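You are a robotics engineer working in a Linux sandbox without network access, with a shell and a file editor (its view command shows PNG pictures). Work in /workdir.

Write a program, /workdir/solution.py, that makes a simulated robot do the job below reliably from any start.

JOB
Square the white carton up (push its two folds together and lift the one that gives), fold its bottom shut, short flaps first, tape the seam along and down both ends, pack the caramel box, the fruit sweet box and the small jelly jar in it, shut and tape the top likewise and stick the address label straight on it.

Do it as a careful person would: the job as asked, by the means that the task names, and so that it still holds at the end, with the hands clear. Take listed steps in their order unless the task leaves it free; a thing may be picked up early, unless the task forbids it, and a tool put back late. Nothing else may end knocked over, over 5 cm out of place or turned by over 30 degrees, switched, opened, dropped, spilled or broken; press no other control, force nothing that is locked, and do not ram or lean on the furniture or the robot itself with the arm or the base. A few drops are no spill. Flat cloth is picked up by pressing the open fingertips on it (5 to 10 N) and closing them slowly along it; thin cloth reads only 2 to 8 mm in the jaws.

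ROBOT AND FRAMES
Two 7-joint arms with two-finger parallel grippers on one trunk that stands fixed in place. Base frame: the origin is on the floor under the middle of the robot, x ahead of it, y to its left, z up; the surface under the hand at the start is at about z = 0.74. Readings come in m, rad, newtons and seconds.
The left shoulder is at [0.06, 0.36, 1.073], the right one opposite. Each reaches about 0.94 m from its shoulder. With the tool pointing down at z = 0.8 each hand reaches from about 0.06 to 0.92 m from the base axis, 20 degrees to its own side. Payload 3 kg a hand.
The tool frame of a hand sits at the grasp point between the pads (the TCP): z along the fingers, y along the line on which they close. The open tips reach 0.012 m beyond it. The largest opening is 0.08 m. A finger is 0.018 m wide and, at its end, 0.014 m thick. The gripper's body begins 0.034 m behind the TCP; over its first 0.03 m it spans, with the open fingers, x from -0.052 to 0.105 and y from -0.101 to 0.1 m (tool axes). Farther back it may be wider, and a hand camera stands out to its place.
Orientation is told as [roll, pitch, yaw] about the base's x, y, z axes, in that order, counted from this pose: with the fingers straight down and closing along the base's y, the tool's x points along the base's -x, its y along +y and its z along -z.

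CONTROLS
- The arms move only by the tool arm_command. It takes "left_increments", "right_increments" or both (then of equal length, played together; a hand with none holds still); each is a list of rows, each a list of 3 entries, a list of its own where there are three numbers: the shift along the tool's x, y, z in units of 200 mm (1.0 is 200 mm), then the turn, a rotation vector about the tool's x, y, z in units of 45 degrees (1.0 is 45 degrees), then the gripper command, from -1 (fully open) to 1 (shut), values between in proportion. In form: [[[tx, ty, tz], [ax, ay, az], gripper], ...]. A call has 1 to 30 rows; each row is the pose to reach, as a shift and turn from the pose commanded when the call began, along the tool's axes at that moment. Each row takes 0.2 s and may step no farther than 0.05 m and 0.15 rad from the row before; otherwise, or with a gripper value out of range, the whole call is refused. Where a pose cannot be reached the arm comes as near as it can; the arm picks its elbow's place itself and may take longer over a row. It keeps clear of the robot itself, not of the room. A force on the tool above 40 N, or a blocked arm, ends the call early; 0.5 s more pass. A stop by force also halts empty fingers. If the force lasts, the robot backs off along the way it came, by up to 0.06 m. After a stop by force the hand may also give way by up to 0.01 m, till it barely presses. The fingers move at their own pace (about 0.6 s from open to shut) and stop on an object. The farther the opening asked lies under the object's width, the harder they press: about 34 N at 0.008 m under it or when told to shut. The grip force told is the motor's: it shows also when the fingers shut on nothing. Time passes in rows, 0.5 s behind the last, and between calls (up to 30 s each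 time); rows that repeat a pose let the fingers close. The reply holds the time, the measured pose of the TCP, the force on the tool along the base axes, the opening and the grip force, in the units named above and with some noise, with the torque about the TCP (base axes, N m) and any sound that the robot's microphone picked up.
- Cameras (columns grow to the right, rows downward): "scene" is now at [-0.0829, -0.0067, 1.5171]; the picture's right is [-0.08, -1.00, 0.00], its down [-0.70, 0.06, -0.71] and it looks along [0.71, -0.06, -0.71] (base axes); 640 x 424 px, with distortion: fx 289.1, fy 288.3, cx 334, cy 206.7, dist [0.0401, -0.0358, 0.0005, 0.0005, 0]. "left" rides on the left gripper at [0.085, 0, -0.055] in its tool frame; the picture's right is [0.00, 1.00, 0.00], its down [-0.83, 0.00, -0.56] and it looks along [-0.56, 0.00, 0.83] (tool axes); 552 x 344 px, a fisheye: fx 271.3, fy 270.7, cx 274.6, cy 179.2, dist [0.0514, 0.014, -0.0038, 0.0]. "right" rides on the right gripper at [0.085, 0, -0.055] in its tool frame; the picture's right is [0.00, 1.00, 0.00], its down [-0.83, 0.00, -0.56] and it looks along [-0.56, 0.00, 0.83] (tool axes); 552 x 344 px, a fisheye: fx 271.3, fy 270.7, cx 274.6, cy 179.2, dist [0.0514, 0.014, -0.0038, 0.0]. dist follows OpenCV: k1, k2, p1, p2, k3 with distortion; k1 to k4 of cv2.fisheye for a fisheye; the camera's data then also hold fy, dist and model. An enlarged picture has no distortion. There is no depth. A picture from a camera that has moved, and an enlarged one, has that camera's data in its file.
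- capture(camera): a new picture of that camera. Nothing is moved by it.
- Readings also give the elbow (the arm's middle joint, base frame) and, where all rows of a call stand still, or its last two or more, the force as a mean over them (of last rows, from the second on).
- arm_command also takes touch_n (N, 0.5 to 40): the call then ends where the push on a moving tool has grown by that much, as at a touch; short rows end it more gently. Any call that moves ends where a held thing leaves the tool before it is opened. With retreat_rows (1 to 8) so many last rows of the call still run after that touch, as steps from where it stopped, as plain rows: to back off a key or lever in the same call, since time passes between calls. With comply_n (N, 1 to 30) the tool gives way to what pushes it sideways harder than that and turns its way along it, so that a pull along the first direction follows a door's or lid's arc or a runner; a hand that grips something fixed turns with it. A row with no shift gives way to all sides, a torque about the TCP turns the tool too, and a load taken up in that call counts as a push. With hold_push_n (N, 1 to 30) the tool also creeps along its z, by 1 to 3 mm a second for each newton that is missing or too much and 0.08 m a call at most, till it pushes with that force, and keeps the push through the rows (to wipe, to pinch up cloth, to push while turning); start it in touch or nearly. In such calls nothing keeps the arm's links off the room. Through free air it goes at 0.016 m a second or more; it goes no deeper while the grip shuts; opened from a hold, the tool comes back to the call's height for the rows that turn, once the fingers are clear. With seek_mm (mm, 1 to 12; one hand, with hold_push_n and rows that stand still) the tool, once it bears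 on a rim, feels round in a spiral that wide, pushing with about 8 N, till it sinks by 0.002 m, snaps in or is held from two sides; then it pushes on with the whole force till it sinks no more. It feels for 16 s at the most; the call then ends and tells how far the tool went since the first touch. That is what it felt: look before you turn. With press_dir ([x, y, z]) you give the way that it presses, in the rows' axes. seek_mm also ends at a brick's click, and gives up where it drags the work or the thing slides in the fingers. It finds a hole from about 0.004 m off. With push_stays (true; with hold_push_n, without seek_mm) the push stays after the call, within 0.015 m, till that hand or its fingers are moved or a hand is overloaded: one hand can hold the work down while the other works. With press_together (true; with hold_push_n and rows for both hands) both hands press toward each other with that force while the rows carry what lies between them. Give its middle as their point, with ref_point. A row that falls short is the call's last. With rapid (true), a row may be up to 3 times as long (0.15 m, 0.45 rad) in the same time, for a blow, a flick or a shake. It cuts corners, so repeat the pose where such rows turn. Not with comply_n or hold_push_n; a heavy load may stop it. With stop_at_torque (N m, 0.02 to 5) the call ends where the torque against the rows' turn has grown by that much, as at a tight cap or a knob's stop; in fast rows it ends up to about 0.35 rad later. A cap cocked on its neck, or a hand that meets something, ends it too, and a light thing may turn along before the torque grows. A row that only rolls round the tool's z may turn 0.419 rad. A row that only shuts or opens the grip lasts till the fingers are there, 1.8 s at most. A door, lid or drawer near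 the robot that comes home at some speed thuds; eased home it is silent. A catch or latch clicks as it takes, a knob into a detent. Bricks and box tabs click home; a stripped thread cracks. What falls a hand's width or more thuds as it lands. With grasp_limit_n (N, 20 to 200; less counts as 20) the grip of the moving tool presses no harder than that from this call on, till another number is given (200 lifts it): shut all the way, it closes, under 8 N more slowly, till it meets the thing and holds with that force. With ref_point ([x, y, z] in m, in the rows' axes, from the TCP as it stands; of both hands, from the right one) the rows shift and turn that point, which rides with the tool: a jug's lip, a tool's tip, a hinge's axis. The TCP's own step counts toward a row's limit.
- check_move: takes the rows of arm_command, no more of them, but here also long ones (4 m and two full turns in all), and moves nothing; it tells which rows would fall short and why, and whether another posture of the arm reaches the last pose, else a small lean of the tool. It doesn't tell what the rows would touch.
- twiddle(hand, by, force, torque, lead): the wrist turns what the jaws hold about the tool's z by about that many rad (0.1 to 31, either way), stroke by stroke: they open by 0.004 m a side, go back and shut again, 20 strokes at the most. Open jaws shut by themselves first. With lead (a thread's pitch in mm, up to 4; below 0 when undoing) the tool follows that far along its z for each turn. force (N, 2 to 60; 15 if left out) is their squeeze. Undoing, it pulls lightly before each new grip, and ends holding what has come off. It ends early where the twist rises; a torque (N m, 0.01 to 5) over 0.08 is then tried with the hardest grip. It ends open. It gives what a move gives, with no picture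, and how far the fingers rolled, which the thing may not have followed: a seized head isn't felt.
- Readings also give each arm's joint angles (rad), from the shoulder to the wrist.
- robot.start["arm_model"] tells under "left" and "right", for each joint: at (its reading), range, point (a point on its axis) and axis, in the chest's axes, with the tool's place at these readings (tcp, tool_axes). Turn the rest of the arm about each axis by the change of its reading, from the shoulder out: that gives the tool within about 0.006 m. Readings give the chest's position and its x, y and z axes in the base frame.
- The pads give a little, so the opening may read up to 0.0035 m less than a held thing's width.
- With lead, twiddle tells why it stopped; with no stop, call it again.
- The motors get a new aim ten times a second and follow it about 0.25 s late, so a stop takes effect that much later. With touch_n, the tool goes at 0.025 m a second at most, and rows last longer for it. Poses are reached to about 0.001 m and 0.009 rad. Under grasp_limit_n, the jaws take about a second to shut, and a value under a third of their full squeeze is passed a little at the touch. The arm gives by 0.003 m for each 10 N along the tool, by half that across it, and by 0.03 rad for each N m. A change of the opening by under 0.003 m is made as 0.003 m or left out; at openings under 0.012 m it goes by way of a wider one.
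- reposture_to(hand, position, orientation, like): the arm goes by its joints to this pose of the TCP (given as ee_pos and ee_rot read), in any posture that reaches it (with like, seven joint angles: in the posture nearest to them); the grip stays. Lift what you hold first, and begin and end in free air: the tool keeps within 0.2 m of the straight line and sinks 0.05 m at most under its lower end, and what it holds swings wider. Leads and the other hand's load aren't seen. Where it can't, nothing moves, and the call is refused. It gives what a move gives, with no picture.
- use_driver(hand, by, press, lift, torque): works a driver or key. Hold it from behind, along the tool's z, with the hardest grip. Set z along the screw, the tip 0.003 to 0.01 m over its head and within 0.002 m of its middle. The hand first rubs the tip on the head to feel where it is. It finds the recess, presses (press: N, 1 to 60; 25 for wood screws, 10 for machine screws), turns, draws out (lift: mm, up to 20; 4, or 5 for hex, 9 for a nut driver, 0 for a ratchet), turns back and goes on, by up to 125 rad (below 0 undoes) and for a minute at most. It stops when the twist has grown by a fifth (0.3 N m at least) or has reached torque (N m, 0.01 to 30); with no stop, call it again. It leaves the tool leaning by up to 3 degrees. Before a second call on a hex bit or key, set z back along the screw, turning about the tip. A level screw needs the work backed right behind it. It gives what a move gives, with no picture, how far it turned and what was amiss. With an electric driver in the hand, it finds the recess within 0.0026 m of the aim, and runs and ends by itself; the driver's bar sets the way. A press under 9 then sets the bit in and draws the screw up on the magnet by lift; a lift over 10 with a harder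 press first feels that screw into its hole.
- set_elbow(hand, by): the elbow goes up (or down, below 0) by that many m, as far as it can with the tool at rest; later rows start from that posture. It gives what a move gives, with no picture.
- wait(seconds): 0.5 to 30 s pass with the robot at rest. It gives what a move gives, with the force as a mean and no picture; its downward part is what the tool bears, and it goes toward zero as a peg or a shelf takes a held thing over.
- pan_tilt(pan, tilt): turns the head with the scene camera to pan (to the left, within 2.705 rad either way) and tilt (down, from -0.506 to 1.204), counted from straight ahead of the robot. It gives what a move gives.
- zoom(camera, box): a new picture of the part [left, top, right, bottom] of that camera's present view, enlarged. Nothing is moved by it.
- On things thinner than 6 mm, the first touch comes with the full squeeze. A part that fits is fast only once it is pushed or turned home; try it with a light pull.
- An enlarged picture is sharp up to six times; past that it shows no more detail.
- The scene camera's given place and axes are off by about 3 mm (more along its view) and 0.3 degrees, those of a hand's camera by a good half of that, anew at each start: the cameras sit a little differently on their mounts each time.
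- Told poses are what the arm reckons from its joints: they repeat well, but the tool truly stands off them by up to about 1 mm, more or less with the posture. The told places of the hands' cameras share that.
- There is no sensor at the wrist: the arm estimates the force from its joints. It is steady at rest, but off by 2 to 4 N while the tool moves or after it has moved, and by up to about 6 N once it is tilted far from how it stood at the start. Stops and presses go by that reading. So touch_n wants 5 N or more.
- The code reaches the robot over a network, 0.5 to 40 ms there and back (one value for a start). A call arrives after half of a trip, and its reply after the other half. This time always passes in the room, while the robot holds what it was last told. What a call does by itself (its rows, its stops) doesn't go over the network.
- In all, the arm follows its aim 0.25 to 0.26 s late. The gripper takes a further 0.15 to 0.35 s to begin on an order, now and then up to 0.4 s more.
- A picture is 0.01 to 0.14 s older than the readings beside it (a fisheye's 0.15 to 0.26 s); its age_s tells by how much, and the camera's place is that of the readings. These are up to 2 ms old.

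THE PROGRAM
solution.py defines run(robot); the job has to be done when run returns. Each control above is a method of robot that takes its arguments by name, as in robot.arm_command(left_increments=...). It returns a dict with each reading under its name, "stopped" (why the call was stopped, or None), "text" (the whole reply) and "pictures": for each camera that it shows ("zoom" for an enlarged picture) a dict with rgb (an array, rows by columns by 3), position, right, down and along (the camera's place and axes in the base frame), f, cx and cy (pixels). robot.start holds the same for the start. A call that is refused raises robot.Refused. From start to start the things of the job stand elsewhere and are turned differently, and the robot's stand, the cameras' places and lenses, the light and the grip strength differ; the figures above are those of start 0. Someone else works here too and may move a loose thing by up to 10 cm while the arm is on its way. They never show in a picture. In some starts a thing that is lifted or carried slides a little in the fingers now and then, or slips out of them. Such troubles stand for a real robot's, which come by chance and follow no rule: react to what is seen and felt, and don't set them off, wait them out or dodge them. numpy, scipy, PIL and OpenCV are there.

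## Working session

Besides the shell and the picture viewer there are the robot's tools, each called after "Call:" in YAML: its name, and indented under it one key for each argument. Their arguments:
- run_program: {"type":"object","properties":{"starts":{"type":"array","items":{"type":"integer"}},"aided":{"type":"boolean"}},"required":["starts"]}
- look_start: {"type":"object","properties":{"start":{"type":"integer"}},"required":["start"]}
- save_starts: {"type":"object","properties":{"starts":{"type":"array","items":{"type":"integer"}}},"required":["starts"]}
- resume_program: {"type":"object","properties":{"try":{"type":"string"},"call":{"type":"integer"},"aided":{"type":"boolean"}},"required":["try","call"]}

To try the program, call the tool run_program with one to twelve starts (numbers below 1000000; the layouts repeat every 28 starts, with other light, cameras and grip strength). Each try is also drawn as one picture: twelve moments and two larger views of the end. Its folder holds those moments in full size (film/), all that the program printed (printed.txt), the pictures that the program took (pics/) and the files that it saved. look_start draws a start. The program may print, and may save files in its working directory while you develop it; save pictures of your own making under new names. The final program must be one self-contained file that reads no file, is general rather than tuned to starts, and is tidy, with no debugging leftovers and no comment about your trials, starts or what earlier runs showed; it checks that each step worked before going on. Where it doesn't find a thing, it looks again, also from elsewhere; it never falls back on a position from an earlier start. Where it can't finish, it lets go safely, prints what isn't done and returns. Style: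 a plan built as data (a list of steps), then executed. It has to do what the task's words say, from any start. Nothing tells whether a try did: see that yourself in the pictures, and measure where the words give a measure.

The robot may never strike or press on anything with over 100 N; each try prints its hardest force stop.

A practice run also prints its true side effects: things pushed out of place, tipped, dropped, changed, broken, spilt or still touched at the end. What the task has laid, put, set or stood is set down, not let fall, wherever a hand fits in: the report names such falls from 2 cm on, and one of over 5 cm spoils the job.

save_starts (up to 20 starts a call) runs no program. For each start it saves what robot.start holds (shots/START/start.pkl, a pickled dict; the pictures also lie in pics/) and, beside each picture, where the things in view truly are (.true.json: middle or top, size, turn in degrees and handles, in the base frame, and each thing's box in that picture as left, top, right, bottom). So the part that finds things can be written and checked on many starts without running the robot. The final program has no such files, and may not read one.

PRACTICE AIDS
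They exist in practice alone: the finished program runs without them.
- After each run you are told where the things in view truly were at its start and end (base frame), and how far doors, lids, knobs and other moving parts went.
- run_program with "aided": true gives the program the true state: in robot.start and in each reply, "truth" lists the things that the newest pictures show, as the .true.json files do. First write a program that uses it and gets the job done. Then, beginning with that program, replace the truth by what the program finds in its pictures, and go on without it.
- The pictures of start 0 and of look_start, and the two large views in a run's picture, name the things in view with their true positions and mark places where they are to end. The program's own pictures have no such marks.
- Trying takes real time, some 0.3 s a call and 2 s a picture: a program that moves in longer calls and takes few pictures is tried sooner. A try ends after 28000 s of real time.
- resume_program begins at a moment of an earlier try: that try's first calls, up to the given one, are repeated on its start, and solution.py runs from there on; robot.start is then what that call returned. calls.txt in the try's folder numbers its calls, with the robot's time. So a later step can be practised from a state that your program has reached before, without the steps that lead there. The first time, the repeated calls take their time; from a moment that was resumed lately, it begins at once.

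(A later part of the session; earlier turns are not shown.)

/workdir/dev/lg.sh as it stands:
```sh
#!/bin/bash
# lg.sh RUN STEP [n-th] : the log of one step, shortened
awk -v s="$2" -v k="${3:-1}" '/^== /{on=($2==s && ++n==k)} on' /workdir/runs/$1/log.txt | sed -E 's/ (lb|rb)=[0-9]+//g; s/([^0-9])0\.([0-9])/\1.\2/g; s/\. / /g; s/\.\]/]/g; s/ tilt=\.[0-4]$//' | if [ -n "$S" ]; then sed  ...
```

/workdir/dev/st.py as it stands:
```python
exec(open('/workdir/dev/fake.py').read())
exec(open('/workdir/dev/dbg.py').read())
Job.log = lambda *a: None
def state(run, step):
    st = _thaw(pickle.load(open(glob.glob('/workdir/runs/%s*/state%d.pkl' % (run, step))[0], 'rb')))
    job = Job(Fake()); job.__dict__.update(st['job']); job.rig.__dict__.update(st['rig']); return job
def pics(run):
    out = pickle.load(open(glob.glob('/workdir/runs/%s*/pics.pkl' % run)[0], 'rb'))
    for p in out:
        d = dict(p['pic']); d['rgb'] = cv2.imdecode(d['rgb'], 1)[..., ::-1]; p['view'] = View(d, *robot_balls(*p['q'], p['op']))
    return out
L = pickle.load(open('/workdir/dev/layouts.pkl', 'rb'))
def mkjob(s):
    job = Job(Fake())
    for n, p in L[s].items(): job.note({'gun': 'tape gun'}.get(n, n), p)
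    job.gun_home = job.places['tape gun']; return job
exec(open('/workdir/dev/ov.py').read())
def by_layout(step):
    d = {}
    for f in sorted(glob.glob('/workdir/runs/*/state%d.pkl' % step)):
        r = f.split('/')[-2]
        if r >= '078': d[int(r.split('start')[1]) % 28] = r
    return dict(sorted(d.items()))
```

Call:
run_program:
  starts: [101,103,104,105,106,107,108,109,110,111,114,115]
  aided: true

```text
start 101: the program ran to its end; ended at 1380 s after 629 calls; force stops 0; side effects: none; picture: runs/098_start101/film.png
truly, at the start (base frame, m): white carton middle [0.686, -0.137, 0.742], turned -103.0 degrees; caramel box middle [0.67, 0.121, 0.757], turned 141.0 degrees; white carton inside top [0.64, -0.127, 0.828], turned -103.0 degrees; fruit sweet box middle [0.848, 0.104, 0.755], turned -26.0 degrees; small jelly jar middle [0.922, 0.194, 0.769], turned -104.0 degrees; address label middle [0.652, -0.645, 0.815], turned -93.0 degrees; white carton back bottom flap middle [0.554, -0.282, 0.752], turned to 0.0 degrees (shut 90.0, open 0.0); white carton right bottom flap middle [0.551, -0.317, 0.745], turned to -0.0 degrees (shut 90.0, open 0.0); white carton back wall middle [0.648, -0.303, 0.752], turned to 178.0 degrees (shut 90.0, open 0.0); white carton front bottom flap middle [0.592, -0.116, 0.742], turned to 0.0 degrees (shut 90.0, open 0.0); white carton left bottom flap middle [0.603, -0.083, 0.749], turned to 0.0 degrees (shut 90.0, open 0.0); white carton back top flap middle [0.742, -0.324, 0.752], turned to 0.0 degrees (shut 90.0, open 0.0); white carton left wall middle [0.693, -0.103, 0.749], turned to 2.0 degrees (shut 90.0, open 0.0); white carton front top flap middle [0.78, -0.159, 0.742], turned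 to 0.0 degrees (shut 90.0, open 0.0)
truly, at the end (base frame, m): white carton middle [0.752, 0.116, 0.795], turned -54.0 degrees; address label middle [0.716, 0.08, 0.85], turned -145.0 degrees
truly, parts that move: white carton back bottom flap turns from 90 (shut) to 0 (open) degrees: 0 at the start, -2.7 to 90.4 on the way, 90 at the end; white carton right bottom flap turns from 90 (shut) to 0 (open) degrees: -0 at the start, -0 to 150.7 on the way, 89.7 at the end; white carton back wall turns from 90 (shut) to 0 (open) degrees: 178 at the start, 45 to 178 on the way, 91.6 at the end; white carton front bottom flap turns from 90 (shut) to 0 (open) degrees: 0 at the start, 0 to 90.6 on the way, 90 at the end; white carton left bottom flap turns from 90 (shut) to 0 (open) degrees: 0 at the start, 0 to 162 on the way, 89.7 at the end; white carton back top flap turns from 90 (shut) to 0 (open) degrees: 0 at the start, 0 to 90.5 on the way, 90.4 at the end; white carton left wall turns from 90 (shut) to 0 (open) degrees: 2 at the start, 2 to 135 on the way, 88.4 at the end; white carton front top flap turns from 90 (shut) to 0 (open) degrees: 0 at the start, -0.1 to 90.4 on the way, 90.4 at the end
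FAILED 4 #66 an arm cannot follow its path ['slide', 'drag', 'lower']
FAILED 24 #485 the tape does not cover the seam and both ends []
END #629 real 2315

start 103: the program ran to its end; ended at 442 s after 197 calls; force stops 1, the hardest at 40 N; side effects: none; picture: runs/098_start103/film.png
truly, at the start (base frame, m): white carton middle [0.699, 0.107, 0.742], turned -84.0 degrees; caramel box middle [0.591, 0.308, 0.757], turned -56.0 degrees; white carton inside top [0.652, 0.102, 0.828], turned -84.0 degrees; fruit sweet box middle [0.707, 0.446, 0.755], turned 113.0 degrees; small jelly jar middle [0.84, 0.342, 0.769], turned -7.0 degrees; address label middle [0.674, -0.404, 0.815], turned -84.0 degrees; white carton left bottom flap middle [0.604, 0.132, 0.749], turned to 0.0 degrees (shut 90.0, open 0.0); white carton back bottom flap middle [0.622, -0.073, 0.752], turned to 0.0 degrees (shut 90.0, open 0.0); white carton left wall middle [0.695, 0.142, 0.749], turned to 2.0 degrees (shut 90.0, open 0.0); white carton front bottom flap middle [0.603, 0.096, 0.742], turned to 0.0 degrees (shut 90.0, open 0.0); white carton left top flap middle [0.787, 0.152, 0.749], turned to 0.0 degrees (shut 90.0, open 0.0); white carton back wall middle [0.718, -0.062, 0.752], turned to 178.0 degrees (shut 90.0, open 0.0)
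truly, at the end (base frame, m): white carton middle [0.537, 0.067, 0.879], turned -53.0 degrees; caramel box middle [0.509, 0.644, 0.757], turned 7.0 degrees; white carton inside top [0.606, 0.118, 0.926], turned -53.0 degrees; fruit sweet box middle [0.707, 0.446, 0.755], turned 113.0 degrees; small jelly jar middle [0.84, 0.342, 0.769], turned -7.0 degrees; address label middle [0.674, -0.404, 0.815], turned -84.0 degrees
truly, parts that move: white carton left bottom flap turns from 90 (shut) to 0 (open) degrees: 0 at the start, 0 to 158.2 on the way, 96.8 at the end; white carton back bottom flap turns from 90 (shut) to 0 (open) degrees: 0 at the start, -2.8 to 86.6 on the way, 42.9 at the end; white carton left wall turns from 90 (shut) to 0 (open) degrees: 2 at the start, 2 to 135 on the way, 89.3 at the end; white carton front bottom flap turns from 90 (shut) to 0 (open) degrees: 0 at the start, 0 to 84.8 on the way, 41.9 at the end; white carton left top flap turns from 90 (shut) to 0 (open) degrees: 0 at the start, 0 to 0 on the way, 0 at the end; white carton back wall turns from 90 (shut) to 0 (open) degrees: 178 at the start, 45 to 178 on the way, 90.7 at the end; white carton front top flap turns from 90 (shut) to 0 (open) degrees: 0 at the start, 0 to 0.8 on the way, 0.6 at the end; white carton right bottom flap turns from 90 (shut) to 0 (open) degrees: -0 at the start, -0 to 153.8 on the way, 93.9 at the end
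FAILED 11 #170 the right arm was stopped on its way ['poise_gun', '<genexpr>', 'travel']
FAILED 10 #194 the right arm finds no way there ['hoist_gun', 'approach']
FAILED 10 #197 the right arm finds no way there ['hoist_gun', 'approach']
FAILED 10 #197 the right arm finds no way there ['hoist_gun', 'approach']
FAILED 10 #197 the right arm finds no way there ['hoist_gun', 'approach']
GAVE UP
END #197 real 789

start 104: the program ran to its end; ended at 1091 s after 497 calls; force stops 1, the hardest at 40 N; side effects: none; picture: runs/098_start104/film.png
truly, at the start (base frame, m): white carton middle [0.556, -0.059, 0.742], turned -78.0 degrees; caramel box middle [0.693, 0.192, 0.757], turned 68.0 degrees; white carton inside top [0.51, -0.068, 0.828], turned -78.0 degrees; fruit sweet box middle [0.559, 0.241, 0.755], turned 117.0 degrees; small jelly jar middle [0.862, 0.005, 0.769], turned 155.0 degrees; address label middle [0.476, -0.594, 0.815], turned -94.0 degrees; white carton back wall middle [0.59, -0.225, 0.752], turned to 178.0 degrees (shut 90.0, open 0.0); white carton back bottom flap middle [0.496, -0.244, 0.752], turned to 0.0 degrees (shut 90.0, open 0.0); white carton back top flap middle [0.685, -0.206, 0.752], turned to 0.0 degrees (shut 90.0, open 0.0); red tape gun middle [0.759, -0.453, 0.769], turned -1.0 degrees; white carton left wall middle [0.549, -0.024, 0.749], turned to 2.0 degrees (shut 90.0, open 0.0); white carton left top flap middle [0.64, -0.006, 0.749], turned to 0.0 degrees (shut 90.0, open 0.0); label feeder middle [0.502, -0.596, 0.777], turned -94.0 degrees; white carton left bottom flap middle [0.459, -0.043, 0.749], turned to 0.0 degrees (shut 90.0, open 0.0); white carton front top flap middle [0.651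, -0.039, 0.742], turned to 0.0 degrees (shut 90.0, open 0.0); white carton front bottom flap middle [0.462, -0.078, 0.742], turned to 0.0 degrees (shut 90.0, open 0.0)
truly, at the end (base frame, m): white carton middle [0.658, 0.102, 0.795], turned -57.0 degrees; small jelly jar middle [0.555, 0.022, 0.772], turned 67.0 degrees; address label middle [0.623, 0.073, 0.85], turned 33.0 degrees; label feeder middle [0.502, -0.596, 0.777], turned -94.0 degrees
truly, parts that move: white carton back wall turns from 90 (shut) to 0 (open) degrees: 178 at the start, 45 to 178 on the way, 89.9 at the end; white carton back bottom flap turns from 90 (shut) to 0 (open) degrees: 0 at the start, -2.6 to 90.5 on the way, 90 at the end; white carton back top flap turns from 90 (shut) to 0 (open) degrees: 0 at the start, 0 to 90.4 on the way, 90.3 at the end; white carton left wall turns from 90 (shut) to 0 (open) degrees: 2 at the start, 2 to 135 on the way, 90.1 at the end; white carton left top flap turns from 90 (shut) to 0 (open) degrees: 0 at the start, 0 to 140.3 on the way, 91 at the end; white carton left bottom flap turns from 90 (shut) to 0 (open) degrees: 0 at the start, 0 to 153.7 on the way, 89.7 at the end; white carton front top flap turns from 90 (shut) to 0 (open) degrees: 0 at the start, -1.5 to 90.4 on the way, 90.3 at the end; white carton front bottom flap turns from 90 (shut) to 0 (open) degrees: 0 at the start, 0 to 90.6 on the way, 90 at the end
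END #496 real 1757

start 105: the program ran to its end; ended at 1316 s after 615 calls; force stops 0; side effects: none; picture: runs/098_start105/film.png
truly, at the start (base frame, m): white carton middle [0.651, 0.255, 0.742], turned -82.0 degrees; caramel box middle [0.534, 0.572, 0.757], turned -90.0 degrees; white carton inside top [0.604, 0.248, 0.828], turned -82.0 degrees; fruit sweet box middle [0.62, 0.538, 0.755], turned -88.0 degrees; small jelly jar middle [0.79, 0.567, 0.769], turned -44.0 degrees; address label middle [0.646, -0.257, 0.815], turned -82.0 degrees; white carton back bottom flap middle [0.58, 0.073, 0.752], turned to 0.0 degrees (shut 90.0, open 0.0); white carton back wall middle [0.676, 0.087, 0.752], turned to 178.0 degrees (shut 90.0, open 0.0); red tape gun middle [0.739, -0.111, 0.769], turned 8.0 degrees; white carton back top flap middle [0.771, 0.101, 0.752], turned to 0.0 degrees (shut 90.0, open 0.0); white carton front bottom flap middle [0.555, 0.241, 0.742], turned to 0.0 degrees (shut 90.0, open 0.0); label feeder middle [0.672, -0.253, 0.777], turned -82.0 degrees; white carton left bottom flap middle [0.554, 0.276, 0.749], turned to 0.0 degrees (shut 90.0, open 0.0); white carton left wall middle [0.646, 0.289, 0.749], turned to 2.0 degrees (shut 90.0, open 0.0); white carton front top flap middle [0.746, 0.269, 0.742], turned to 0.0 degrees (shut 90.0, open 0.0)
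truly, at the end (base frame, m): white carton middle [0.641, 0.273, 0.795], turned -53.0 degrees; white carton inside top [0.573, 0.22, 0.748], turned -53.0 degrees; address label middle [0.606, 0.246, 0.85], turned -143.0 degrees
truly, parts that move: white carton back bottom flap turns from 90 (shut) to 0 (open) degrees: 0 at the start, -2.9 to 90.6 on the way, 90 at the end; white carton back wall turns from 90 (shut) to 0 (open) degrees: 178 at the start, 45 to 178 on the way, 89.3 at the end; white carton back top flap turns from 90 (shut) to 0 (open) degrees: 0 at the start, 0 to 90.6 on the way, 90.5 at the end; white carton front bottom flap turns from 90 (shut) to 0 (open) degrees: 0 at the start, 0 to 90.5 on the way, 90 at the end; white carton left bottom flap turns from 90 (shut) to 0 (open) degrees: 0 at the start, 0 to 162.2 on the way, 89.7 at the end; white carton left wall turns from 90 (shut) to 0 (open) degrees: 2 at the start, 2 to 135 on the way, 90.7 at the end; white carton front top flap turns from 90 (shut) to 0 (open) degrees: 0 at the start, -0.4 to 90.5 on the way, 90.4 at the end; white carton left top flap turns from 90 (shut) to 0 (open) degrees: 0 at the start, 0 to 158.1 on the way, 96.4 at the end
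END #614 real 2056

start 106: the program ran to its end; ended at 1196 s after 554 calls; force stops 0; side effects: none; picture: runs/098_start106/film.png
truly, at the start (base frame, m): white carton middle [0.675, 0.034, 0.742], turned -99.0 degrees; caramel box middle [0.63, 0.377, 0.757], turned -150.0 degrees; white carton inside top [0.628, 0.041, 0.828], turned -99.0 degrees; fruit sweet box middle [0.908, 0.171, 0.755], turned 103.0 degrees; small jelly jar middle [0.789, 0.225, 0.769], turned 2.0 degrees; address label middle [0.52, -0.453, 0.815], turned -99.0 degrees; white carton back wall middle [0.649, -0.134, 0.752], turned to 178.0 degrees (shut 90.0, open 0.0); white carton back bottom flap middle [0.554, -0.12, 0.752], turned to 0.0 degrees (shut 90.0, open 0.0); white carton back top flap middle [0.744, -0.149, 0.752], turned to 0.0 degrees (shut 90.0, open 0.0); red tape gun middle [0.652, -0.342, 0.769], turned -9.0 degrees; white carton front bottom flap middle [0.579, 0.048, 0.742], turned to 0.0 degrees (shut 90.0, open 0.0); white carton left wall middle [0.68, 0.069, 0.749], turned to 2.0 degrees (shut 90.0, open 0.0); white carton front top flap middle [0.77, 0.019, 0.742], turned to 0.0 degrees (shut 90.0, open 0.0); white carton left bottom flap middle [0.588, 0.082, 0.749], turned to 0.0 degrees (shut 90.0, open 0.0); white carton left top flap middle [0.771, 0.055, 0.749], turned to 0.0 degrees (shut 90.0, open 0.0); label feeder middle [0.545, -0.457, 0.777], turned -99.0 degrees
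truly, at the end (base frame, m): white carton middle [0.655, 0.101, 0.795], turned -53.0 degrees; white carton inside top [0.586, 0.049, 0.748], turned -53.0 degrees; fruit sweet box middle [0.55, 0.072, 0.762], turned -148.0 degrees; small jelly jar middle [0.558, 0.009, 0.774], turned -112.0 degrees; address label middle [0.619, 0.069, 0.85], turned -145.0 degrees
truly, parts that move: white carton back wall turns from 90 (shut) to 0 (open) degrees: 178 at the start, 45 to 178 on the way, 90.2 at the end; white carton back bottom flap turns from 90 (shut) to 0 (open) degrees: 0 at the start, -2.9 to 90.6 on the way, 90 at the end; white carton back top flap turns from 90 (shut) to 0 (open) degrees: 0 at the start, 0 to 90.4 on the way, 90.3 at the end; white carton front bottom flap turns from 90 (shut) to 0 (open) degrees: 0 at the start, 0 to 90.7 on the way, 90 at the end; white carton left wall turns from 90 (shut) to 0 (open) degrees: 2 at the start, 2 to 135 on the way, 89.8 at the end; white carton front top flap turns from 90 (shut) to 0 (open) degrees: 0 at the start, 0 to 90.4 on the way, 90.3 at the end; white carton left bottom flap turns from 90 (shut) to 0 (open) degrees: 0 at the start, 0 to 158.8 on the way, 89.7 at the end; white carton left top flap turns from 90 (shut) to 0 (open) degrees: 0 at the start, 0 to 140.2 on the way, 91.1 at the end
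END #553 real 1883

start 107: the program ran to its end; ended at 1096 s after 510 calls; force stops 0; side effects: none; picture: runs/098_start107/film.png
truly, at the start (base frame, m): white carton middle [0.632, 0.153, 0.742], turned -80.0 degrees; caramel box middle [0.644, 0.352, 0.757], turned -37.0 degrees; white carton inside top [0.586, 0.144, 0.828], turned -80.0 degrees; fruit sweet box middle [0.562, 0.468, 0.755], turned 99.0 degrees; small jelly jar middle [0.737, 0.413, 0.769], turned -138.0 degrees; address label middle [0.741, -0.358, 0.815], turned -100.0 degrees; white carton left wall middle [0.626, 0.187, 0.749], turned to 2.0 degrees (shut 90.0, open 0.0); white carton left bottom flap middle [0.535, 0.171, 0.749], turned to 0.0 degrees (shut 90.0, open 0.0); white carton back bottom flap middle [0.569, -0.032, 0.752], turned to 0.0 degrees (shut 90.0, open 0.0); white carton left top flap middle [0.717, 0.204, 0.749], turned to 0.0 degrees (shut 90.0, open 0.0); white carton front bottom flap middle [0.538, 0.135, 0.742], turned to 0.0 degrees (shut 90.0, open 0.0); white carton front top flap middle [0.727, 0.17, 0.742], turned to 0.0 degrees (shut 90.0, open 0.0); white carton back wall middle [0.663, -0.014, 0.752], turned to 178.0 degrees (shut 90.0, open 0.0)
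truly, at the end (base frame, m): white carton middle [0.695, 0.146, 0.795], turned -58.0 degrees; white carton inside top [0.621, 0.1, 0.748], turned -58.0 degrees; address label middle [0.655, 0.12, 0.85], turned 33.0 degrees
truly, parts that move: white carton left wall turns from 90 (shut) to 0 (open) degrees: 2 at the start, 2 to 135 on the way, 89.6 at the end; white carton left bottom flap turns from 90 (shut) to 0 (open) degrees: 0 at the start, 0 to 153.7 on the way, 89.7 at the end; white carton back bottom flap turns from 90 (shut) to 0 (open) degrees: 0 at the start, -2.8 to 90.5 on the way, 90 at the end; white carton left top flap turns from 90 (shut) to 0 (open) degrees: 0 at the start, 0 to 154 on the way, 94.6 at the end; white carton front bottom flap turns from 90 (shut) to 0 (open) degrees: 0 at the start, 0 to 90.6 on the way, 90 at the end; white carton front top flap turns from 90 (shut) to 0 (open) degrees: 0 at the start, -0.1 to 90.5 on the way, 90.5 at the end; white carton back wall turns from 90 (shut) to 0 (open) degrees: 178 at the start, 45 to 178 on the way, 90.3 at the end; white carton back top flap turns from 90 (shut) to 0 (open) degrees: 0 at the start, 0 to 90.6 on the way, 90.5 at the end
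END #509 real 1828

start 108: the program ran to its end; ended at 1188 s after 544 calls; force stops 0; side effects: none; picture: runs/098_start108/film.png
truly, at the start (base frame, m): white carton middle [0.676, -0.129, 0.742], turned -102.0 degrees; caramel box middle [0.649, 0.202, 0.757], turned 103.0 degrees; white carton inside top [0.63, -0.119, 0.828], turned -102.0 degrees; fruit sweet box middle [0.656, 0.066, 0.755], turned -148.0 degrees; small jelly jar middle [0.912, 0.112, 0.769], turned 172.0 degrees; address label middle [0.49, -0.605, 0.815], turned -102.0 degrees; white carton back bottom flap middle [0.546, -0.274, 0.752], turned to 0.0 degrees (shut 90.0, open 0.0); white carton left bottom flap middle [0.593, -0.075, 0.749], turned to 0.0 degrees (shut 90.0, open 0.0); white carton left wall middle [0.684, -0.095, 0.749], turned to 2.0 degrees (shut 90.0, open 0.0); white carton right bottom flap middle [0.542, -0.309, 0.745], turned to -0.0 degrees (shut 90.0, open 0.0); white carton back wall middle [0.64, -0.295, 0.752], turned to 178.0 degrees (shut 90.0, open 0.0); white carton left top flap middle [0.774, -0.114, 0.749], turned to 0.0 degrees (shut 90.0, open 0.0); white carton front bottom flap middle [0.582, -0.108, 0.742], turned to 0.0 degrees (shut 90.0, open 0.0); white carton back top flap middle [0.734, -0.316, 0.752], turned to 0.0 degrees (shut 90.0, open 0.0); white carton front top flap middle [0.77, -0.15, 0.742], turned to 0.0 degrees (shut 90.0, open 0.0); red tape gun middle [0.628, -0.502, 0.769], turned -12.0 degrees
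truly, at the end (base frame, m): white carton middle [0.712, 0.105, 0.795], turned -54.0 degrees; fruit sweet box middle [0.607, 0.071, 0.762], turned 35.0 degrees; address label middle [0.672, 0.087, 0.85], turned 35.0 degrees; label feeder middle [0.515, -0.611, 0.777], turned -102.0 degrees
truly, parts that move: white carton back bottom flap turns from 90 (shut) to 0 (open) degrees: 0 at the start, -2.6 to 90.6 on the way, 90 at the end; white carton left bottom flap turns from 90 (shut) to 0 (open) degrees: 0 at the start, 0 to 149.5 on the way, 89.7 at the end; white carton left wall turns from 90 (shut) to 0 (open) degrees: 2 at the start, 2 to 135 on the way, 89.7 at the end; white carton right bottom flap turns from 90 (shut) to 0 (open) degrees: -0 at the start, -0 to 162.4 on the way, 89.7 at the end; white carton back wall turns from 90 (shut) to 0 (open) degrees: 178 at the start, 45 to 178 on the way, 90.3 at the end; white carton left top flap turns from 90 (shut) to 0 (open) degrees: 0 at the start, 0 to 154.7 on the way, 95.5 at the end; white carton front bottom flap turns from 90 (shut) to 0 (open) degrees: 0 at the start, 0 to 90.6 on the way, 90 at the end; white carton back top flap turns from 90 (shut) to 0 (open) degrees: 0 at the start, 0 to 90.6 on the way, 90.5 at the end
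END #544 real 1867

start 109: the program ran to its end; ended at 1265 s after 567 calls; force stops 1, the hardest at 40 N; side effects: none; picture: runs/098_start109/film.png
truly, at the start (base frame, m): white carton middle [0.641, 0.153, 0.742], turned -83.0 degrees; caramel box middle [0.528, 0.506, 0.757], turned -60.0 degrees; white carton inside top [0.595, 0.147, 0.828], turned -83.0 degrees; fruit sweet box middle [0.626, 0.457, 0.755], turned 102.0 degrees; small jelly jar middle [0.58, 0.313, 0.769], turned -85.0 degrees; address label middle [0.675, -0.4, 0.815], turned -71.0 degrees; white carton right bottom flap middle [0.574, -0.062, 0.745], turned to -0.0 degrees (shut 90.0, open 0.0); white carton back bottom flap middle [0.566, -0.027, 0.752], turned to 0.0 degrees (shut 90.0, open 0.0); white carton back wall middle [0.661, -0.016, 0.752], turned to 178.0 degrees (shut 90.0, open 0.0); red tape gun middle [0.746, -0.197, 0.769], turned -2.0 degrees; white carton back top flap middle [0.757, -0.005, 0.752], turned to 0.0 degrees (shut 90.0, open 0.0); white carton left bottom flap middle [0.546, 0.177, 0.749], turned to 0.0 degrees (shut 90.0, open 0.0); white carton front bottom flap middle [0.546, 0.142, 0.742], turned to 0.0 degrees (shut 90.0, open 0.0); label feeder middle [0.7, -0.391, 0.777], turned -71.0 degrees; white carton left wall middle [0.637, 0.188, 0.749], turned to 2.0 degrees (shut 90.0, open 0.0)
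truly, at the end (base frame, m): white carton middle [0.701, 0.162, 0.795], turned -52.0 degrees; white carton inside top [0.633, 0.108, 0.748], turned -52.0 degrees; small jelly jar middle [0.603, 0.063, 0.774], turned 162.0 degrees; address label middle [0.668, 0.134, 0.85], turned 38.0 degrees
truly, parts that move: white carton right bottom flap turns from 90 (shut) to 0 (open) degrees: -0 at the start, -0 to 153.1 on the way, 89.7 at the end; white carton back bottom flap turns from 90 (shut) to 0 (open) degrees: 0 at the start, -2.8 to 90.4 on the way, 90 at the end; white carton back wall turns from 90 (shut) to 0 (open) degrees: 178 at the start, 45 to 178 on the way, 92 at the end; white carton back top flap turns from 90 (shut) to 0 (open) degrees: 0 at the start, 0 to 90.5 on the way, 90.4 at the end; white carton left bottom flap turns from 90 (shut) to 0 (open) degrees: 0 at the start, 0 to 160.3 on the way, 89.7 at the end; white carton front bottom flap turns from 90 (shut) to 0 (open) degrees: 0 at the start, 0 to 90.5 on the way, 90 at the end; white carton left wall turns from 90 (shut) to 0 (open) degrees: 2 at the start, 2 to 135 on the way, 88 at the end; white carton left top flap turns from 90 (shut) to 0 (open) degrees: 0 at the start, 0 to 153.1 on the way, 93.5 at the end
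END #567 real 1981

start 110: the program ran to its end; ended at 1259 s after 593 calls; force stops 0; side effects: none; picture: runs/098_start110/film.png
truly, at the start (base frame, m): white carton middle [0.692, 0.181, 0.742], turned -78.0 degrees; caramel box middle [0.519, 0.415, 0.757], turned -163.0 degrees; white carton inside top [0.646, 0.171, 0.828], turned -78.0 degrees; fruit sweet box middle [0.821, 0.492, 0.755], turned 20.0 degrees; small jelly jar middle [0.844, 0.395, 0.769], turned -72.0 degrees; address label middle [0.722, -0.329, 0.815], turned -78.0 degrees; white carton back bottom flap middle [0.634, -0.006, 0.752], turned to 0.0 degrees (shut 90.0, open 0.0); white carton right bottom flap middle [0.646, -0.039, 0.745], turned to -0.0 degrees (shut 90.0, open 0.0); white carton front bottom flap middle [0.598, 0.16, 0.742], turned to 0.0 degrees (shut 90.0, open 0.0); white carton back wall middle [0.728, 0.015, 0.752], turned to 178.0 degrees (shut 90.0, open 0.0); white carton left bottom flap middle [0.594, 0.195, 0.749], turned to 0.0 degrees (shut 90.0, open 0.0); white carton left wall middle [0.684, 0.215, 0.749], turned to 2.0 degrees (shut 90.0, open 0.0); white carton back top flap middle [0.822, 0.036, 0.752], turned to 0.0 degrees (shut 90.0, open 0.0); red tape gun middle [0.805, -0.178, 0.769], turned 12.0 degrees; label feeder middle [0.748, -0.324, 0.777], turned -78.0 degrees
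truly, at the end (base frame, m): white carton middle [0.689, 0.182, 0.795], turned -57.0 degrees; white carton inside top [0.616, 0.135, 0.748], turned -57.0 degrees; address label middle [0.65, 0.153, 0.85], turned -148.0 degrees
truly, parts that move: white carton back bottom flap turns from 90 (shut) to 0 (open) degrees: 0 at the start, -2.8 to 90.4 on the way, 90 at the end; white carton right bottom flap turns from 90 (shut) to 0 (open) degrees: -0 at the start, -0 to 152.9 on the way, 89.7 at the end; white carton front bottom flap turns from 90 (shut) to 0 (open) degrees: 0 at the start, 0 to 90.5 on the way, 90 at the end; white carton back wall turns from 90 (shut) to 0 (open) degrees: 178 at the start, 45 to 178 on the way, 91.2 at the end; white carton left bottom flap turns from 90 (shut) to 0 (open) degrees: 0 at the start, 0 to 158.2 on the way, 89.7 at the end; white carton left wall turns from 90 (shut) to 0 (open) degrees: 2 at the start, 2 to 135 on the way, 88.8 at the end; white carton back top flap turns from 90 (shut) to 0 (open) degrees: 0 at the start, 0 to 90.5 on the way, 90.4 at the end; white carton left top flap turns from 90 (shut) to 0 (open) degrees: 0 at the start, 0 to 155.5 on the way, 94.9 at the end
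END #593 real 2037

start 111: the program ran to its end; ended at 1204 s after 554 calls; force stops 0; side effects: none; picture: runs/098_start111/film.png
truly, at the start (base frame, m): white carton middle [0.688, 0.115, 0.742], turned -84.0 degrees; caramel box middle [0.682, 0.344, 0.757], turned 35.0 degrees; white carton inside top [0.641, 0.11, 0.828], turned -84.0 degrees; fruit sweet box middle [0.816, 0.421, 0.755], turned -140.0 degrees; small jelly jar middle [0.811, 0.294, 0.769], turned 107.0 degrees; address label middle [0.633, -0.445, 0.815], turned -75.0 degrees; white carton back bottom flap middle [0.611, -0.064, 0.752], turned to 0.0 degrees (shut 90.0, open 0.0); white carton right bottom flap middle [0.618, -0.099, 0.745], turned to -0.0 degrees (shut 90.0, open 0.0); white carton back wall middle [0.706, -0.053, 0.752], turned to 178.0 degrees (shut 90.0, open 0.0); white carton left bottom flap middle [0.592, 0.14, 0.749], turned to 0.0 degrees (shut 90.0, open 0.0); white carton front bottom flap middle [0.592, 0.105, 0.742], turned to 0.0 degrees (shut 90.0, open 0.0); white carton left wall middle [0.684, 0.15, 0.749], turned to 2.0 degrees (shut 90.0, open 0.0); red tape gun middle [0.749, -0.25, 0.769], turned -11.0 degrees; white carton back top flap middle [0.802, -0.043, 0.752], turned to 0.0 degrees (shut 90.0, open 0.0); white carton left top flap middle [0.776, 0.161, 0.749], turned to 0.0 degrees (shut 90.0, open 0.0); white carton front top flap middle [0.783, 0.126, 0.742], turned to 0.0 degrees (shut 90.0, open 0.0)
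truly, at the end (base frame, m): white carton middle [0.748, 0.129, 0.795], turned -56.0 degrees; caramel box middle [0.721, 0.076, 0.763], turned 36.0 degrees; address label middle [0.711, 0.102, 0.851], turned -147.0 degrees
truly, parts that move: white carton back bottom flap turns from 90 (shut) to 0 (open) degrees: 0 at the start, -2.7 to 90.4 on the way, 90 at the end; white carton right bottom flap turns from 90 (shut) to 0 (open) degrees: -0 at the start, -0 to 153.5 on the way, 89.7 at the end; white carton back wall turns from 90 (shut) to 0 (open) degrees: 178 at the start, 45 to 178 on the way, 92.3 at the end; white carton left bottom flap turns from 90 (shut) to 0 (open) degrees: 0 at the start, 0 to 156.7 on the way, 89.7 at the end; white carton front bottom flap turns from 90 (shut) to 0 (open) degrees: 0 at the start, -1.4 to 90.4 on the way, 90.1 at the end; white carton left wall turns from 90 (shut) to 0 (open) degrees: 2 at the start, 2 to 135 on the way, 87.7 at the end; white carton back top flap turns from 90 (shut) to 0 (open) degrees: 0 at the start, -0.3 to 90.4 on the way, 90.3 at the end; white carton left top flap turns from 90 (shut) to 0 (open) degrees: 0 at the start, 0 to 157.9 on the way, 96.6 at the end
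END #554 real 2026

start 114: the program ran to its end; ended at 1345 s after 640 calls; force stops 0; side effects: none; picture: runs/098_start114/film.png
truly, at the start (base frame, m): caramel box middle [0.496, 0.497, 0.757], turned 99.0 degrees; white carton inside top [0.61, 0.231, 0.828], turned -85.0 degrees; fruit sweet box middle [0.597, 0.531, 0.755], turned -155.0 degrees; small jelly jar middle [0.59, 0.412, 0.769], turned -170.0 degrees; address label middle [0.622, -0.275, 0.815], turned -85.0 degrees; white carton back bottom flap middle [0.576, 0.057, 0.752], turned to 0.0 degrees (shut 90.0, open 0.0); white carton right bottom flap middle [0.583, 0.023, 0.745], turned to -0.0 degrees (shut 90.0, open 0.0); white carton back wall middle [0.672, 0.066, 0.752], turned to 178.0 degrees (shut 90.0, open 0.0); red tape gun middle [0.724, -0.135, 0.769], turned 5.0 degrees; white carton left bottom flap middle [0.562, 0.262, 0.749], turned to 0.0 degrees (shut 90.0, open 0.0); white carton back top flap middle [0.768, 0.074, 0.752], turned to 0.0 degrees (shut 90.0, open 0.0); white carton front bottom flap middle [0.561, 0.227, 0.742], turned to 0.0 degrees (shut 90.0, open 0.0); label feeder middle [0.648, -0.273, 0.777], turned -85.0 degrees; white carton left wall middle [0.654, 0.27, 0.749], turned to 2.0 degrees (shut 90.0, open 0.0); white carton front top flap middle [0.753, 0.244, 0.742], turned to 0.0 degrees (shut 90.0, open 0.0); white carton left top flap middle [0.746, 0.278, 0.749], turned to 0.0 degrees (shut 90.0, open 0.0)
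truly, at the end (base frame, m): white carton middle [0.637, 0.273, 0.795], turned -52.0 degrees; white carton inside top [0.569, 0.219, 0.748], turned -52.0 degrees; address label middle [0.599, 0.242, 0.85], turned -143.0 degrees; white carton left top flap middle [0.519, 0.282, 0.839], turned to 96.2 degrees (shut 90.0, open 0.0)
truly, parts that move: white carton back bottom flap turns from 90 (shut) to 0 (open) degrees: 0 at the start, -2.8 to 90.5 on the way, 90 at the end; white carton right bottom flap turns from 90 (shut) to 0 (open) degrees: -0 at the start, -0 to 157.3 on the way, 89.7 at the end; white carton back wall turns from 90 (shut) to 0 (open) degrees: 178 at the start, 45 to 178 on the way, 89.3 at the end; white carton left bottom flap turns from 90 (shut) to 0 (open) degrees: 0 at the start, 0 to 155.3 on the way, 89.7 at the end; white carton back top flap turns from 90 (shut) to 0 (open) degrees: 0 at the start, -0.9 to 90.6 on the way, 90.5 at the end; white carton front bottom flap turns from 90 (shut) to 0 (open) degrees: 0 at the start, 0 to 90.6 on the way, 90 at the end; white carton left wall turns from 90 (shut) to 0 (open) degrees: 2 at the start, 2 to 135 on the way, 90.7 at the end; white carton front top flap turns from 90 (shut) to 0 (open) degrees: 0 at the start, -0.1 to 90.5 on the way, 90.4 at the end
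END #639 real 2110

start 115: the program ran to its end; ended at 1306 s after 618 calls; force stops 1, the hardest at 40 N; side effects: none; picture: runs/098_start115/film.png
truly, at the start (base frame, m): white carton middle [0.6, 0.179, 0.742], turned -81.0 degrees; caramel box middle [0.472, 0.465, 0.757], turned 175.0 degrees; white carton inside top [0.554, 0.172, 0.828], turned -81.0 degrees; fruit sweet box middle [0.702, 0.372, 0.755], turned -1.0 degrees; small jelly jar middle [0.694, 0.499, 0.769], turned 16.0 degrees; address label middle [0.601, -0.332, 0.815], turned -81.0 degrees; white carton back bottom flap middle [0.532, -0.004, 0.752], turned to 0.0 degrees (shut 90.0, open 0.0); white carton left bottom flap middle [0.503, 0.199, 0.749], turned to 0.0 degrees (shut 90.0, open 0.0); white carton front bottom flap middle [0.505, 0.164, 0.742], turned to 0.0 degrees (shut 90.0, open 0.0); white carton left wall middle [0.595, 0.214, 0.749], turned to 2.0 degrees (shut 90.0, open 0.0); white carton back wall middle [0.627, 0.011, 0.752], turned to 178.0 degrees (shut 90.0, open 0.0); white carton left top flap middle [0.686, 0.228, 0.749], turned to 0.0 degrees (shut 90.0, open 0.0); white carton back top flap middle [0.722, 0.027, 0.752], turned to 0.0 degrees (shut 90.0, open 0.0); red tape gun middle [0.693, -0.185, 0.769], turned 9.0 degrees; white carton front top flap middle [0.695, 0.194, 0.742], turned to 0.0 degrees (shut 90.0, open 0.0)
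truly, at the end (base frame, m): white carton middle [0.631, 0.202, 0.795], turned -61.0 degrees; white carton inside top [0.555, 0.159, 0.748], turned -61.0 degrees; address label middle [0.591, 0.171, 0.85], turned -151.0 degrees
truly, parts that move: white carton back bottom flap turns from 90 (shut) to 0 (open) degrees: 0 at the start, -2.8 to 90.6 on the way, 90 at the end; white carton left bottom flap turns from 90 (shut) to 0 (open) degrees: 0 at the start, 0 to 161.2 on the way, 89.7 at the end; white carton front bottom flap turns from 90 (shut) to 0 (open) degrees: 0 at the start, 0 to 90.7 on the way, 90 at the end; white carton left wall turns from 90 (shut) to 0 (open) degrees: 2 at the start, 2 to 135 on the way, 89.4 at the end; white carton back wall turns from 90 (shut) to 0 (open) degrees: 178 at the start, 45 to 178 on the way, 90.6 at the end; white carton left top flap turns from 90 (shut) to 0 (open) degrees: 0 at the start, 0 to 154.3 on the way, 94 at the end; white carton back top flap turns from 90 (shut) to 0 (open) degrees: 0 at the start, 0 to 90.6 on the way, 90.5 at the end; white carton front top flap turns from 90 (shut) to 0 (open) degrees: 0 at the start, 0 to 90.5 on the way, 90.5 at the end
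END #618 real 2006
```

```bash
cd /workdir; sed -n '/^== 10/,$p' runs/098_start103/log.txt | cut -c1-170; for s in 104 109 115; do echo $s; grep -B4 -A2 "STOP" runs/098_start$s/log.txt | cut -c1-170; done
```

```text
== 10 take the tape gun #139 t=335 real 654
  find tape gun [ 0.771 -0.261  5.968] 0.57 0.91 ERR -2,1/-0.0
  !MOVED #151 red tape gun [ 0.773 -0.262  0.769] [0.752, -0.204, 0.769] 6.0 0
  find tape gun [ 0.749 -0.202  6.009] 0.57 0.91 ERR -2,2/0.0
  find tape gun [ 0.751 -0.203  6.536] 0.90 0.95 ERR -0,1/0.5
#163 grasp 0.022 F [-2. 2. 2.] [ 2. -1. 1.] bb=43 fb=42 rb=94 th=89.3 c=[0.607 0.118 0.879] yaw=-53.4 tilt=0.0
== 11 tape the bottom #164 t=382 real 704
#166 sight [0.608 0.115] [-53.8 -1.1 -0. 0.4 -2.2 -2.3] 0.91 ERR 1,-3/-0.4 bb=43 fb=42 lb=97 rb=94 th=89.3 c=[0.607 0.118 0.879] yaw=-53.4 tilt=0.1
  !SLIP #170 red tape gun [ 36. -17.  18.] [ 268. -212.  144.] -179.0 179
  STOP #170 stopped (right hand): the held thing left the tool; the commanded pose is now the measured one
  SOUND #170 thud
  reposture off by 0.51
FAILED 11 #170 the right arm was stopped on its way ['poise_gun', '<genexpr>', 'travel']
  !SLIP #172 red tape gun [ 268. -212.  144.] [ 90. -59. 408.] -178.0 176
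  find tape gun [   0.865   -0.25  -177.356] 0.74 0.85 ERR -0,0/0.6
  find tape gun [  0.866  -0.248 180.641] 0.81 0.73 ERR 1,2/-1.4
  find tape gun [  0.865  -0.248 180.718] 0.81 0.72 ERR 0,2/-1.3
== 10 take the tape gun #184 t=413 real 750
  find tape gun [   0.864   -0.249 -179.369] 0.85 0.77 ERR -1,1/-1.4
  STOP #190 stopped in row 1 (right hand): the force on the tool passed its limit at 40 N (the readings are from after the stop); the commanded pose is now the measured o
  !MOVED #191 red tape gun [ 0.868 -0.251  0.769] [0.782, -0.261, 0.769] -178.0 179
  find tape gun [   0.781   -0.261 -179.044] 0.83 0.76 ERR -1,1/-1.0
FAILED 10 #194 the right arm finds no way there ['hoist_gun', 'approach']
== 10 take the tape gun #197 t=442 real 786
FAILED 10 #197 the right arm finds no way there ['hoist_gun', 'approach']
== 10 take the tape gun #197 t=442 real 787
FAILED 10 #197 the right arm finds no way there ['hoist_gun', 'approach']
== 10 take the tape gun #197 t=442 real 788
FAILED 10 #197 the right arm finds no way there ['hoist_gun', 'approach']
GAVE UP
END #197 real 789
104
#76 arc 4 [-0.0081 0.0004 0.0005] F [-2. 18. 3.] [ 4. -18. 0.] th=4.2 c=[ 0.563 -0.113 0.75 ] yaw=-78.8 tilt=0.1
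#77 arc 7 [-0.0081 -0.0004 0. ] F [-2. 18. 2.] [ 3. -18. 0.] th=7.1 c=[ 0.562 -0.113 0.754] yaw=-78.7 tilt=0.1
#78 arc 18 [-0.0083 -0.0003 0.0009] F [-2. 18. 2.] [ 4. -17. 3.] th=18.4 c=[ 0.562 -0.109 0.771] yaw=-78.7 tilt=0.0
#79 arc 45 [-0.0067 0.0007 0.0011] F [-2. 14. 2.] [ 3. -9. 6.] th=45.9 c=[ 0.558 -0.091 0.805] yaw=-78.5 tilt=0.2
  STOP #80 stopped in row 3 (left hand): the force on the tool passed its limit at 40 N (the readings are from after the stop); the commanded pose is now the measured one
#82 arc 87 [0.0037 0.0022 0.0011] F [-2. 17. 2.] [ 2. -10. 14.] th=88.1 c=[ 0.55 -0.047 0.829] yaw=-78.7 tilt=0.1
#84 alone F [ 1. -0. 0.] [ 3. -4. 15.] th=89.4 c=[ 0.549 -0.045 0.829] yaw=-78.4 tilt=0.1
109
#84 arc 7 [-0.0102 0.0004 0.0014] F [-2. 18. -2.] [ 3. -18. 1.] th=7.5 c=[0.589 0.177 0.755] yaw=-84.6 tilt=0.0
#85 arc 18 [-0.0092 0. 0.001 ] F [-3. 16. -2.] [ 2. -16. 3.] th=18.4 c=[0.589 0.18 0.77 ] yaw=-84.5 tilt=0.0
#86 arc 45 [-0.0067 -0.0005 0.0015] F [-2. 12. -1.] [ 1. -8. 5.] th=45.9 c=[0.587 0.198 0.805] yaw=-84.4 tilt=0.1
#89 arc 87 [0.0003 0.0016 0.0011] F [-2. 12. -4.] [ 0. -7. 14.] th=91.5 c=[0.583 0.243 0.832] yaw=-84.5 tilt=1.8
  STOP #90 stopped in row 4 (right hand): the force on the tool passed its limit at 40 N (the readings are from after the stop); the commanded pose is now the measured on
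#91 alone F [ 0. -0. -3.] [ 0. -0. 0.] th=29.2 c=[0.586 0.214 0.785] yaw=-84.7 tilt=0.1
#92 ahead F [ 0. -0. -3.] [ 0. 0. -2.] th=29.2 c=[0.586 0.214 0.785] yaw=-84.7 tilt=0.1
115
#510 sight [0.573 0.036] [-59.9 0.8 1.7 1.6 0.4 0. ] 0.64 ERR -2,-3/-0.2 lt=94 rt=96 th=89.4 c=[0.575 0.039 0.795] yaw=-59.8 tilt=0.0
== 25 take the label #514 t=1110 real 1738
  find label [ 0.6   -0.33   9.316] 0.92 1.00 ERR -1,2/0.3
#521 benches (1, 30) F [ 0. 2. -1.] [-3. 0. -3.] rt=96 th=89.4 c=[0.575 0.039 0.795] yaw=-59.8 tilt=0.0
  STOP #525 stopped in row 1 (right hand): the force on the tool passed its limit at 40 N (the readings are from after the stop); the commanded pose is now the measured o
#525 pinched 0.0004 [-26. 23. 40.] yaw -26 tilt 0 F [-0. 3. -1.] [-2. 2. -4.] lt=94 rt=96 th=89.4 c=[0.575 0.039 0.795] yaw=-59.8 tilt=0.1
#526 drawn 0.0004 [-28. -8. 44.] yaw -26 tilt 47 F [0. 2. 1.] [-1. 1. -4.] rt=96 th=89.4 c=[0.575 0.039 0.795] yaw=-59.8 tilt=0.0
```

```bash
cd /workdir && W=170 dev/lg.sh 098_start101 4 | tail -8;  W=200 dev/lg.sh 098_start101 22 1 | cut -c1-200
```

```text
== 4 slide the flat carton between the hands #52 t=130 real 408
  find flat carton [   .687   -.134 -102.33 ] .80 .76 ERR 1,4/.3
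  find flat carton [   .682   -.093 -103.083] .59 .88 ERR -2,-1/-.5
  NOTE #64 left hand out of reach, approached as far as the arm can: row 8 (row 8: the arm is stretched; short by .01 m and .0 rad) left joints allow a turn about the too
  NOTE #65 left hand out of reach, approached as far as the arm can: row 2 (row 2: the arm is stretched; short by .004 m and .0 rad) left joints allow a turn about the to
  NOTE #66 left hand out of reach, approached as far as the arm can: row 14 (row 14: the arm is stretched; short by .003 m and .0 rad) left joints allow a turn about the 
FAILED 4 #66 an arm cannot follow its path ['slide', 'drag', 'lower']
== 22 tape the top #421 t=937 real 1543
#424 sight [.681 .059] [-55.1 1.6 0 -.3 -3.5 -2.6] .95 ERR -2,-3/-.4 bt=41 ft=43 lt=95 rt=95 th=88.3 c=[.682 .063 .795] yaw=-54.7
#430 poised 12 2.2 F [-0 2 1] [-1 -1 -3] bt=41 ft=43 lt=95 rt=95 th=88.3 c=[.683 .063 .795] yaw=-54.8
#434 confirm [.679 .064] [-54.6 3.1 0 -1.1 -6.1 -2.5] .68 ERR -3,1/.1 bt=41 ft=43 lt=95 rt=95 th=88.3 c=[.683 .063 .795] yaw=-54.7
#435 in hand -.0001 -.0014 1.0 F [-1 2 -0] [-1 -1 -2] bt=41 ft=43 lt=95 rt=95 th=88.3 c=[.683 .063 .795] yaw=-54.7
#437 held rol [185 -0 20] w=22.0 G=21 M=-.01 off [-1 -1 -2] F [-2 1 23] [-0 -1 -2] lt=95 rt=95 th=88.3 c=[.683 .063 .795] yaw=-54.7
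#439 bear .002 rol [133 -1 -52] w=22.2 G=20 M=-.58 off [-1 -0 -2] F [-3 0 25] [ 3 -2 -4] lt=95 rt=95 th=88.3 c=[.683 .063 .795] yaw=-54.7
  SOUND #440 rip, snap, rip
#440 rolled [111 14] -.1 rol [110 -1 15] w=22.0 G=21 M=-.02 off [ 1 -1 -2] F [-2 0 25] [ 0 0 -4] lt=95 rt=95 th=88.3 c=[.683 .063 .795] yaw=-54.7
  SOUND #441 snap, rip
#441 bear .0002 rol [112 -0 12] w=22.0 G=21 M=.74 off [ 1 -2 -2] F [-3 1 25] [ 1 -0 2] lt=95 rt=95 th=88.3 c=[.683 .063 .795] yaw=-54.7
  SOUND #442 rip, rip
#442 rolled [38 13] -.1 rol [37 -1 13] w=22.0 G=21 M=.04 off [ 1 -0 -1] F [-3 0 25] [ 1 -1 -4] lt=95 rt=95 th=88.3 c=[.683 .063 .795] yaw=-54.7
#448 steady 1 1.2 .0193 F [2 2 1] [-0 -2 -3] lt=95 rt=95 th=88.3 c=[.683 .063 .795] yaw=-54.7
  SOUND #451 rip, rip, rip
#451 rolled [-3 9] .3 rol [-5 -1 13] w=22.0 G=21 M=-.18 off [ 0 -1 -0] F [-5 -3 25] [ 0 -2 6] lt=95 rt=95 th=88.3 c=[.683 .063 .795] yaw=-54.7
  SOUND #452 rip, rip
#452 rolled [-52 7] -1.1 rol [-49 -0 12] w=22.2 G=21 M=-.56 off [ 1 -0 0] F [-5 -3 25] [ 0 -2 5] lt=95 rt=95 th=88.3 c=[.683 .063 .795] yaw=-54.7
  SOUND #453 rip, rip
#453 rolled [-95 4] -.6 rol [-94 -1 8] w=22.4 G=21 M=-.41 off [-1 1 0] F [-4 -3 26] [-1 -2 -0] lt=95 rt=95 th=88.3 c=[.683 .063 .795] yaw=-54.7
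  SOUND #454 rip, rip
#454 rolled [-146 -7] .2 rol [-147 -1 -7] w=22.2 G=21 M=.37 off [ 1 -2 0] F [-4 -3 26] [-2 -1 -5] lt=95 rt=95 th=88.3 c=[.683 .063 .795] yaw=-54.7
#455 bear .0016 rol [-136 -2 -4] w=22.2 G=21 M=.60 off [ 1 -2 -0] F [-5 -3 26] [-7 -1 -4] lt=95 rt=95 th=88.3 c=[.683 .063 .795] yaw=-54.7
  SOUND #456 rip, snap, rip
#456 rolled [-130 -51] .1 rol [-131 -0 -50] w=22.8 G=21 M=.30 off [ 1 -3 -1] F [-4 -3 26] [-1 -2 -4] lt=95 rt=95 th=88.3 c=[.683 .063 .795] yaw=-54.7
  SOUND #457 snap
#457 rolled [-127 -52] .7 rol [-134 -1 -50] w=23.0 G=21 M=.57 off [ 1 -3 -1] F [-3 -2 26] [-9 -1 -2] lt=95 rt=95 th=88.3 c=[.683 .063 .795] yaw=-54.8
```

```bash
cd /workdir && export OMP_NUM_THREADS=1; cat dev/tp.py; python3 dev/tp.py 098_start101 098_start104 098_start105; for r in runs/098_*; do echo $r $(sed -n '/^== 11/,/^== 12/p;/^== 22/,/^== 23/p' $r/log.txt | grep -E "SOUND|^== (11|22)| held " | sed -E 's/.*G=([0-9]+).*/G\1/; s/ *SOUND #[0-9]+ //; s/^==.*/|/; s/rip/r/g; s/snap/S/g; s/, //g'); done
```

```text
exec(open('/workdir/dev/st.py').read())
import sys
# unrolled tape pictures: left wall | top | right wall
rows=[]
for run in sys.argv[1:]:
    P=[p for p in pics(run) if p['tag'].startswith('check the') and 'tape' in p['tag'] and p['cam']!='scene']
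    cur=[]
    for p in P:
        c=ctrue(p['T']); yaw=heading(c[1][:,0])%180-180; carton=Carton((*c[0][:2],yaw),BOTTOM_UP if 'bottom' in p['tag'] else UPRIGHT,90,90)
        v=p['view']; s=SIDE[p['cam']]
        if v.eye[2]-carton.pose.p[2]>0.22: continue
        a=np.arange(0,0.21,0.001); w=np.arange(-0.05,0.05,0.001)
        pts=carton.pose.p+s*np.minimum(a,LONG+CARD)[None,:,None]*carton.u-np.maximum(0,a-LONG-CARD)[None,:,None]*Z-w[:,None,None]*carton.w
        im=np.ascontiguousarray(np.nan_to_num(v.colours(pts))[...,::-1].astype(np.uint8))
        for d in (0,30,50): cv2.line(im,(123+d,0),(123+d,12),(255,0,0),1)
        im=np.ascontiguousarray(im[:,::s]); cv2.putText(im,'%s %s'%(run[-2:],p['tag'][10:13]),(80,96),0,0.4,(0,0,255))
        if s<0 and len(rows)%2: rows.append(im*0)
        rows.append(im)
grid(rows,min(len(rows),4),210,100)
runs/098_start101 | G21 r r r rrr rr rrr rr r r r S | G21 rSr Sr rr rrr rr rr rr rSr S | G20 rSr Sr r rr rrr rr rr r r rSr S
runs/098_start103 | STOP #170 stopped (right hand): the held thing left the tool; the commanded pose is now the measured one thud
runs/098_start104 | G24 r r r rr rr rr rr r r r S | G24 r Srrr rr rr rr rr r r rSr S
runs/098_start105 | G36 r r r rr rr rr rr r r r S | G37 rSr Srr r rr rr rr rr r r rSrSrSrS S
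runs/098_start106 | G32 r r r rr rrr rr rr r r r S | G32 rSr Srr r rr rr rr rr r r rSrSr SrSrSrSr
runs/098_start107 | G32 r r r rr rrr rr rr r r r S | G33 rSr SrSrSrr r rr rrr rr rr r r rSr S
runs/098_start108 | G34 rr r rr rr rr rr r r r S | G34 r Srr r rr rr rr rr r rrSrSrSr S
runs/098_start109 | G38 rr r rr rrr rr rr r r r S | G38 rSr Srr r rr rr rrr rr r r rSr S
runs/098_start110 | G40 r r r rr rrr rr rr r r r S | G40 r r r rr rrr rr rr r r rSr S
runs/098_start111 | G29 r r r rr rrr rr rr r r r S | G29 rSr Srr r rr rrr rr rr r r rSr S
runs/098_start114 | G33 r r r rr rrr rr rr r r r S | G33 r r r rr rr rr rr r r rSr S
runs/098_start115 | G39 r r r rr rrr rr rr r r r S | G39 r r r rr rrr rr rr r r rSr S
```

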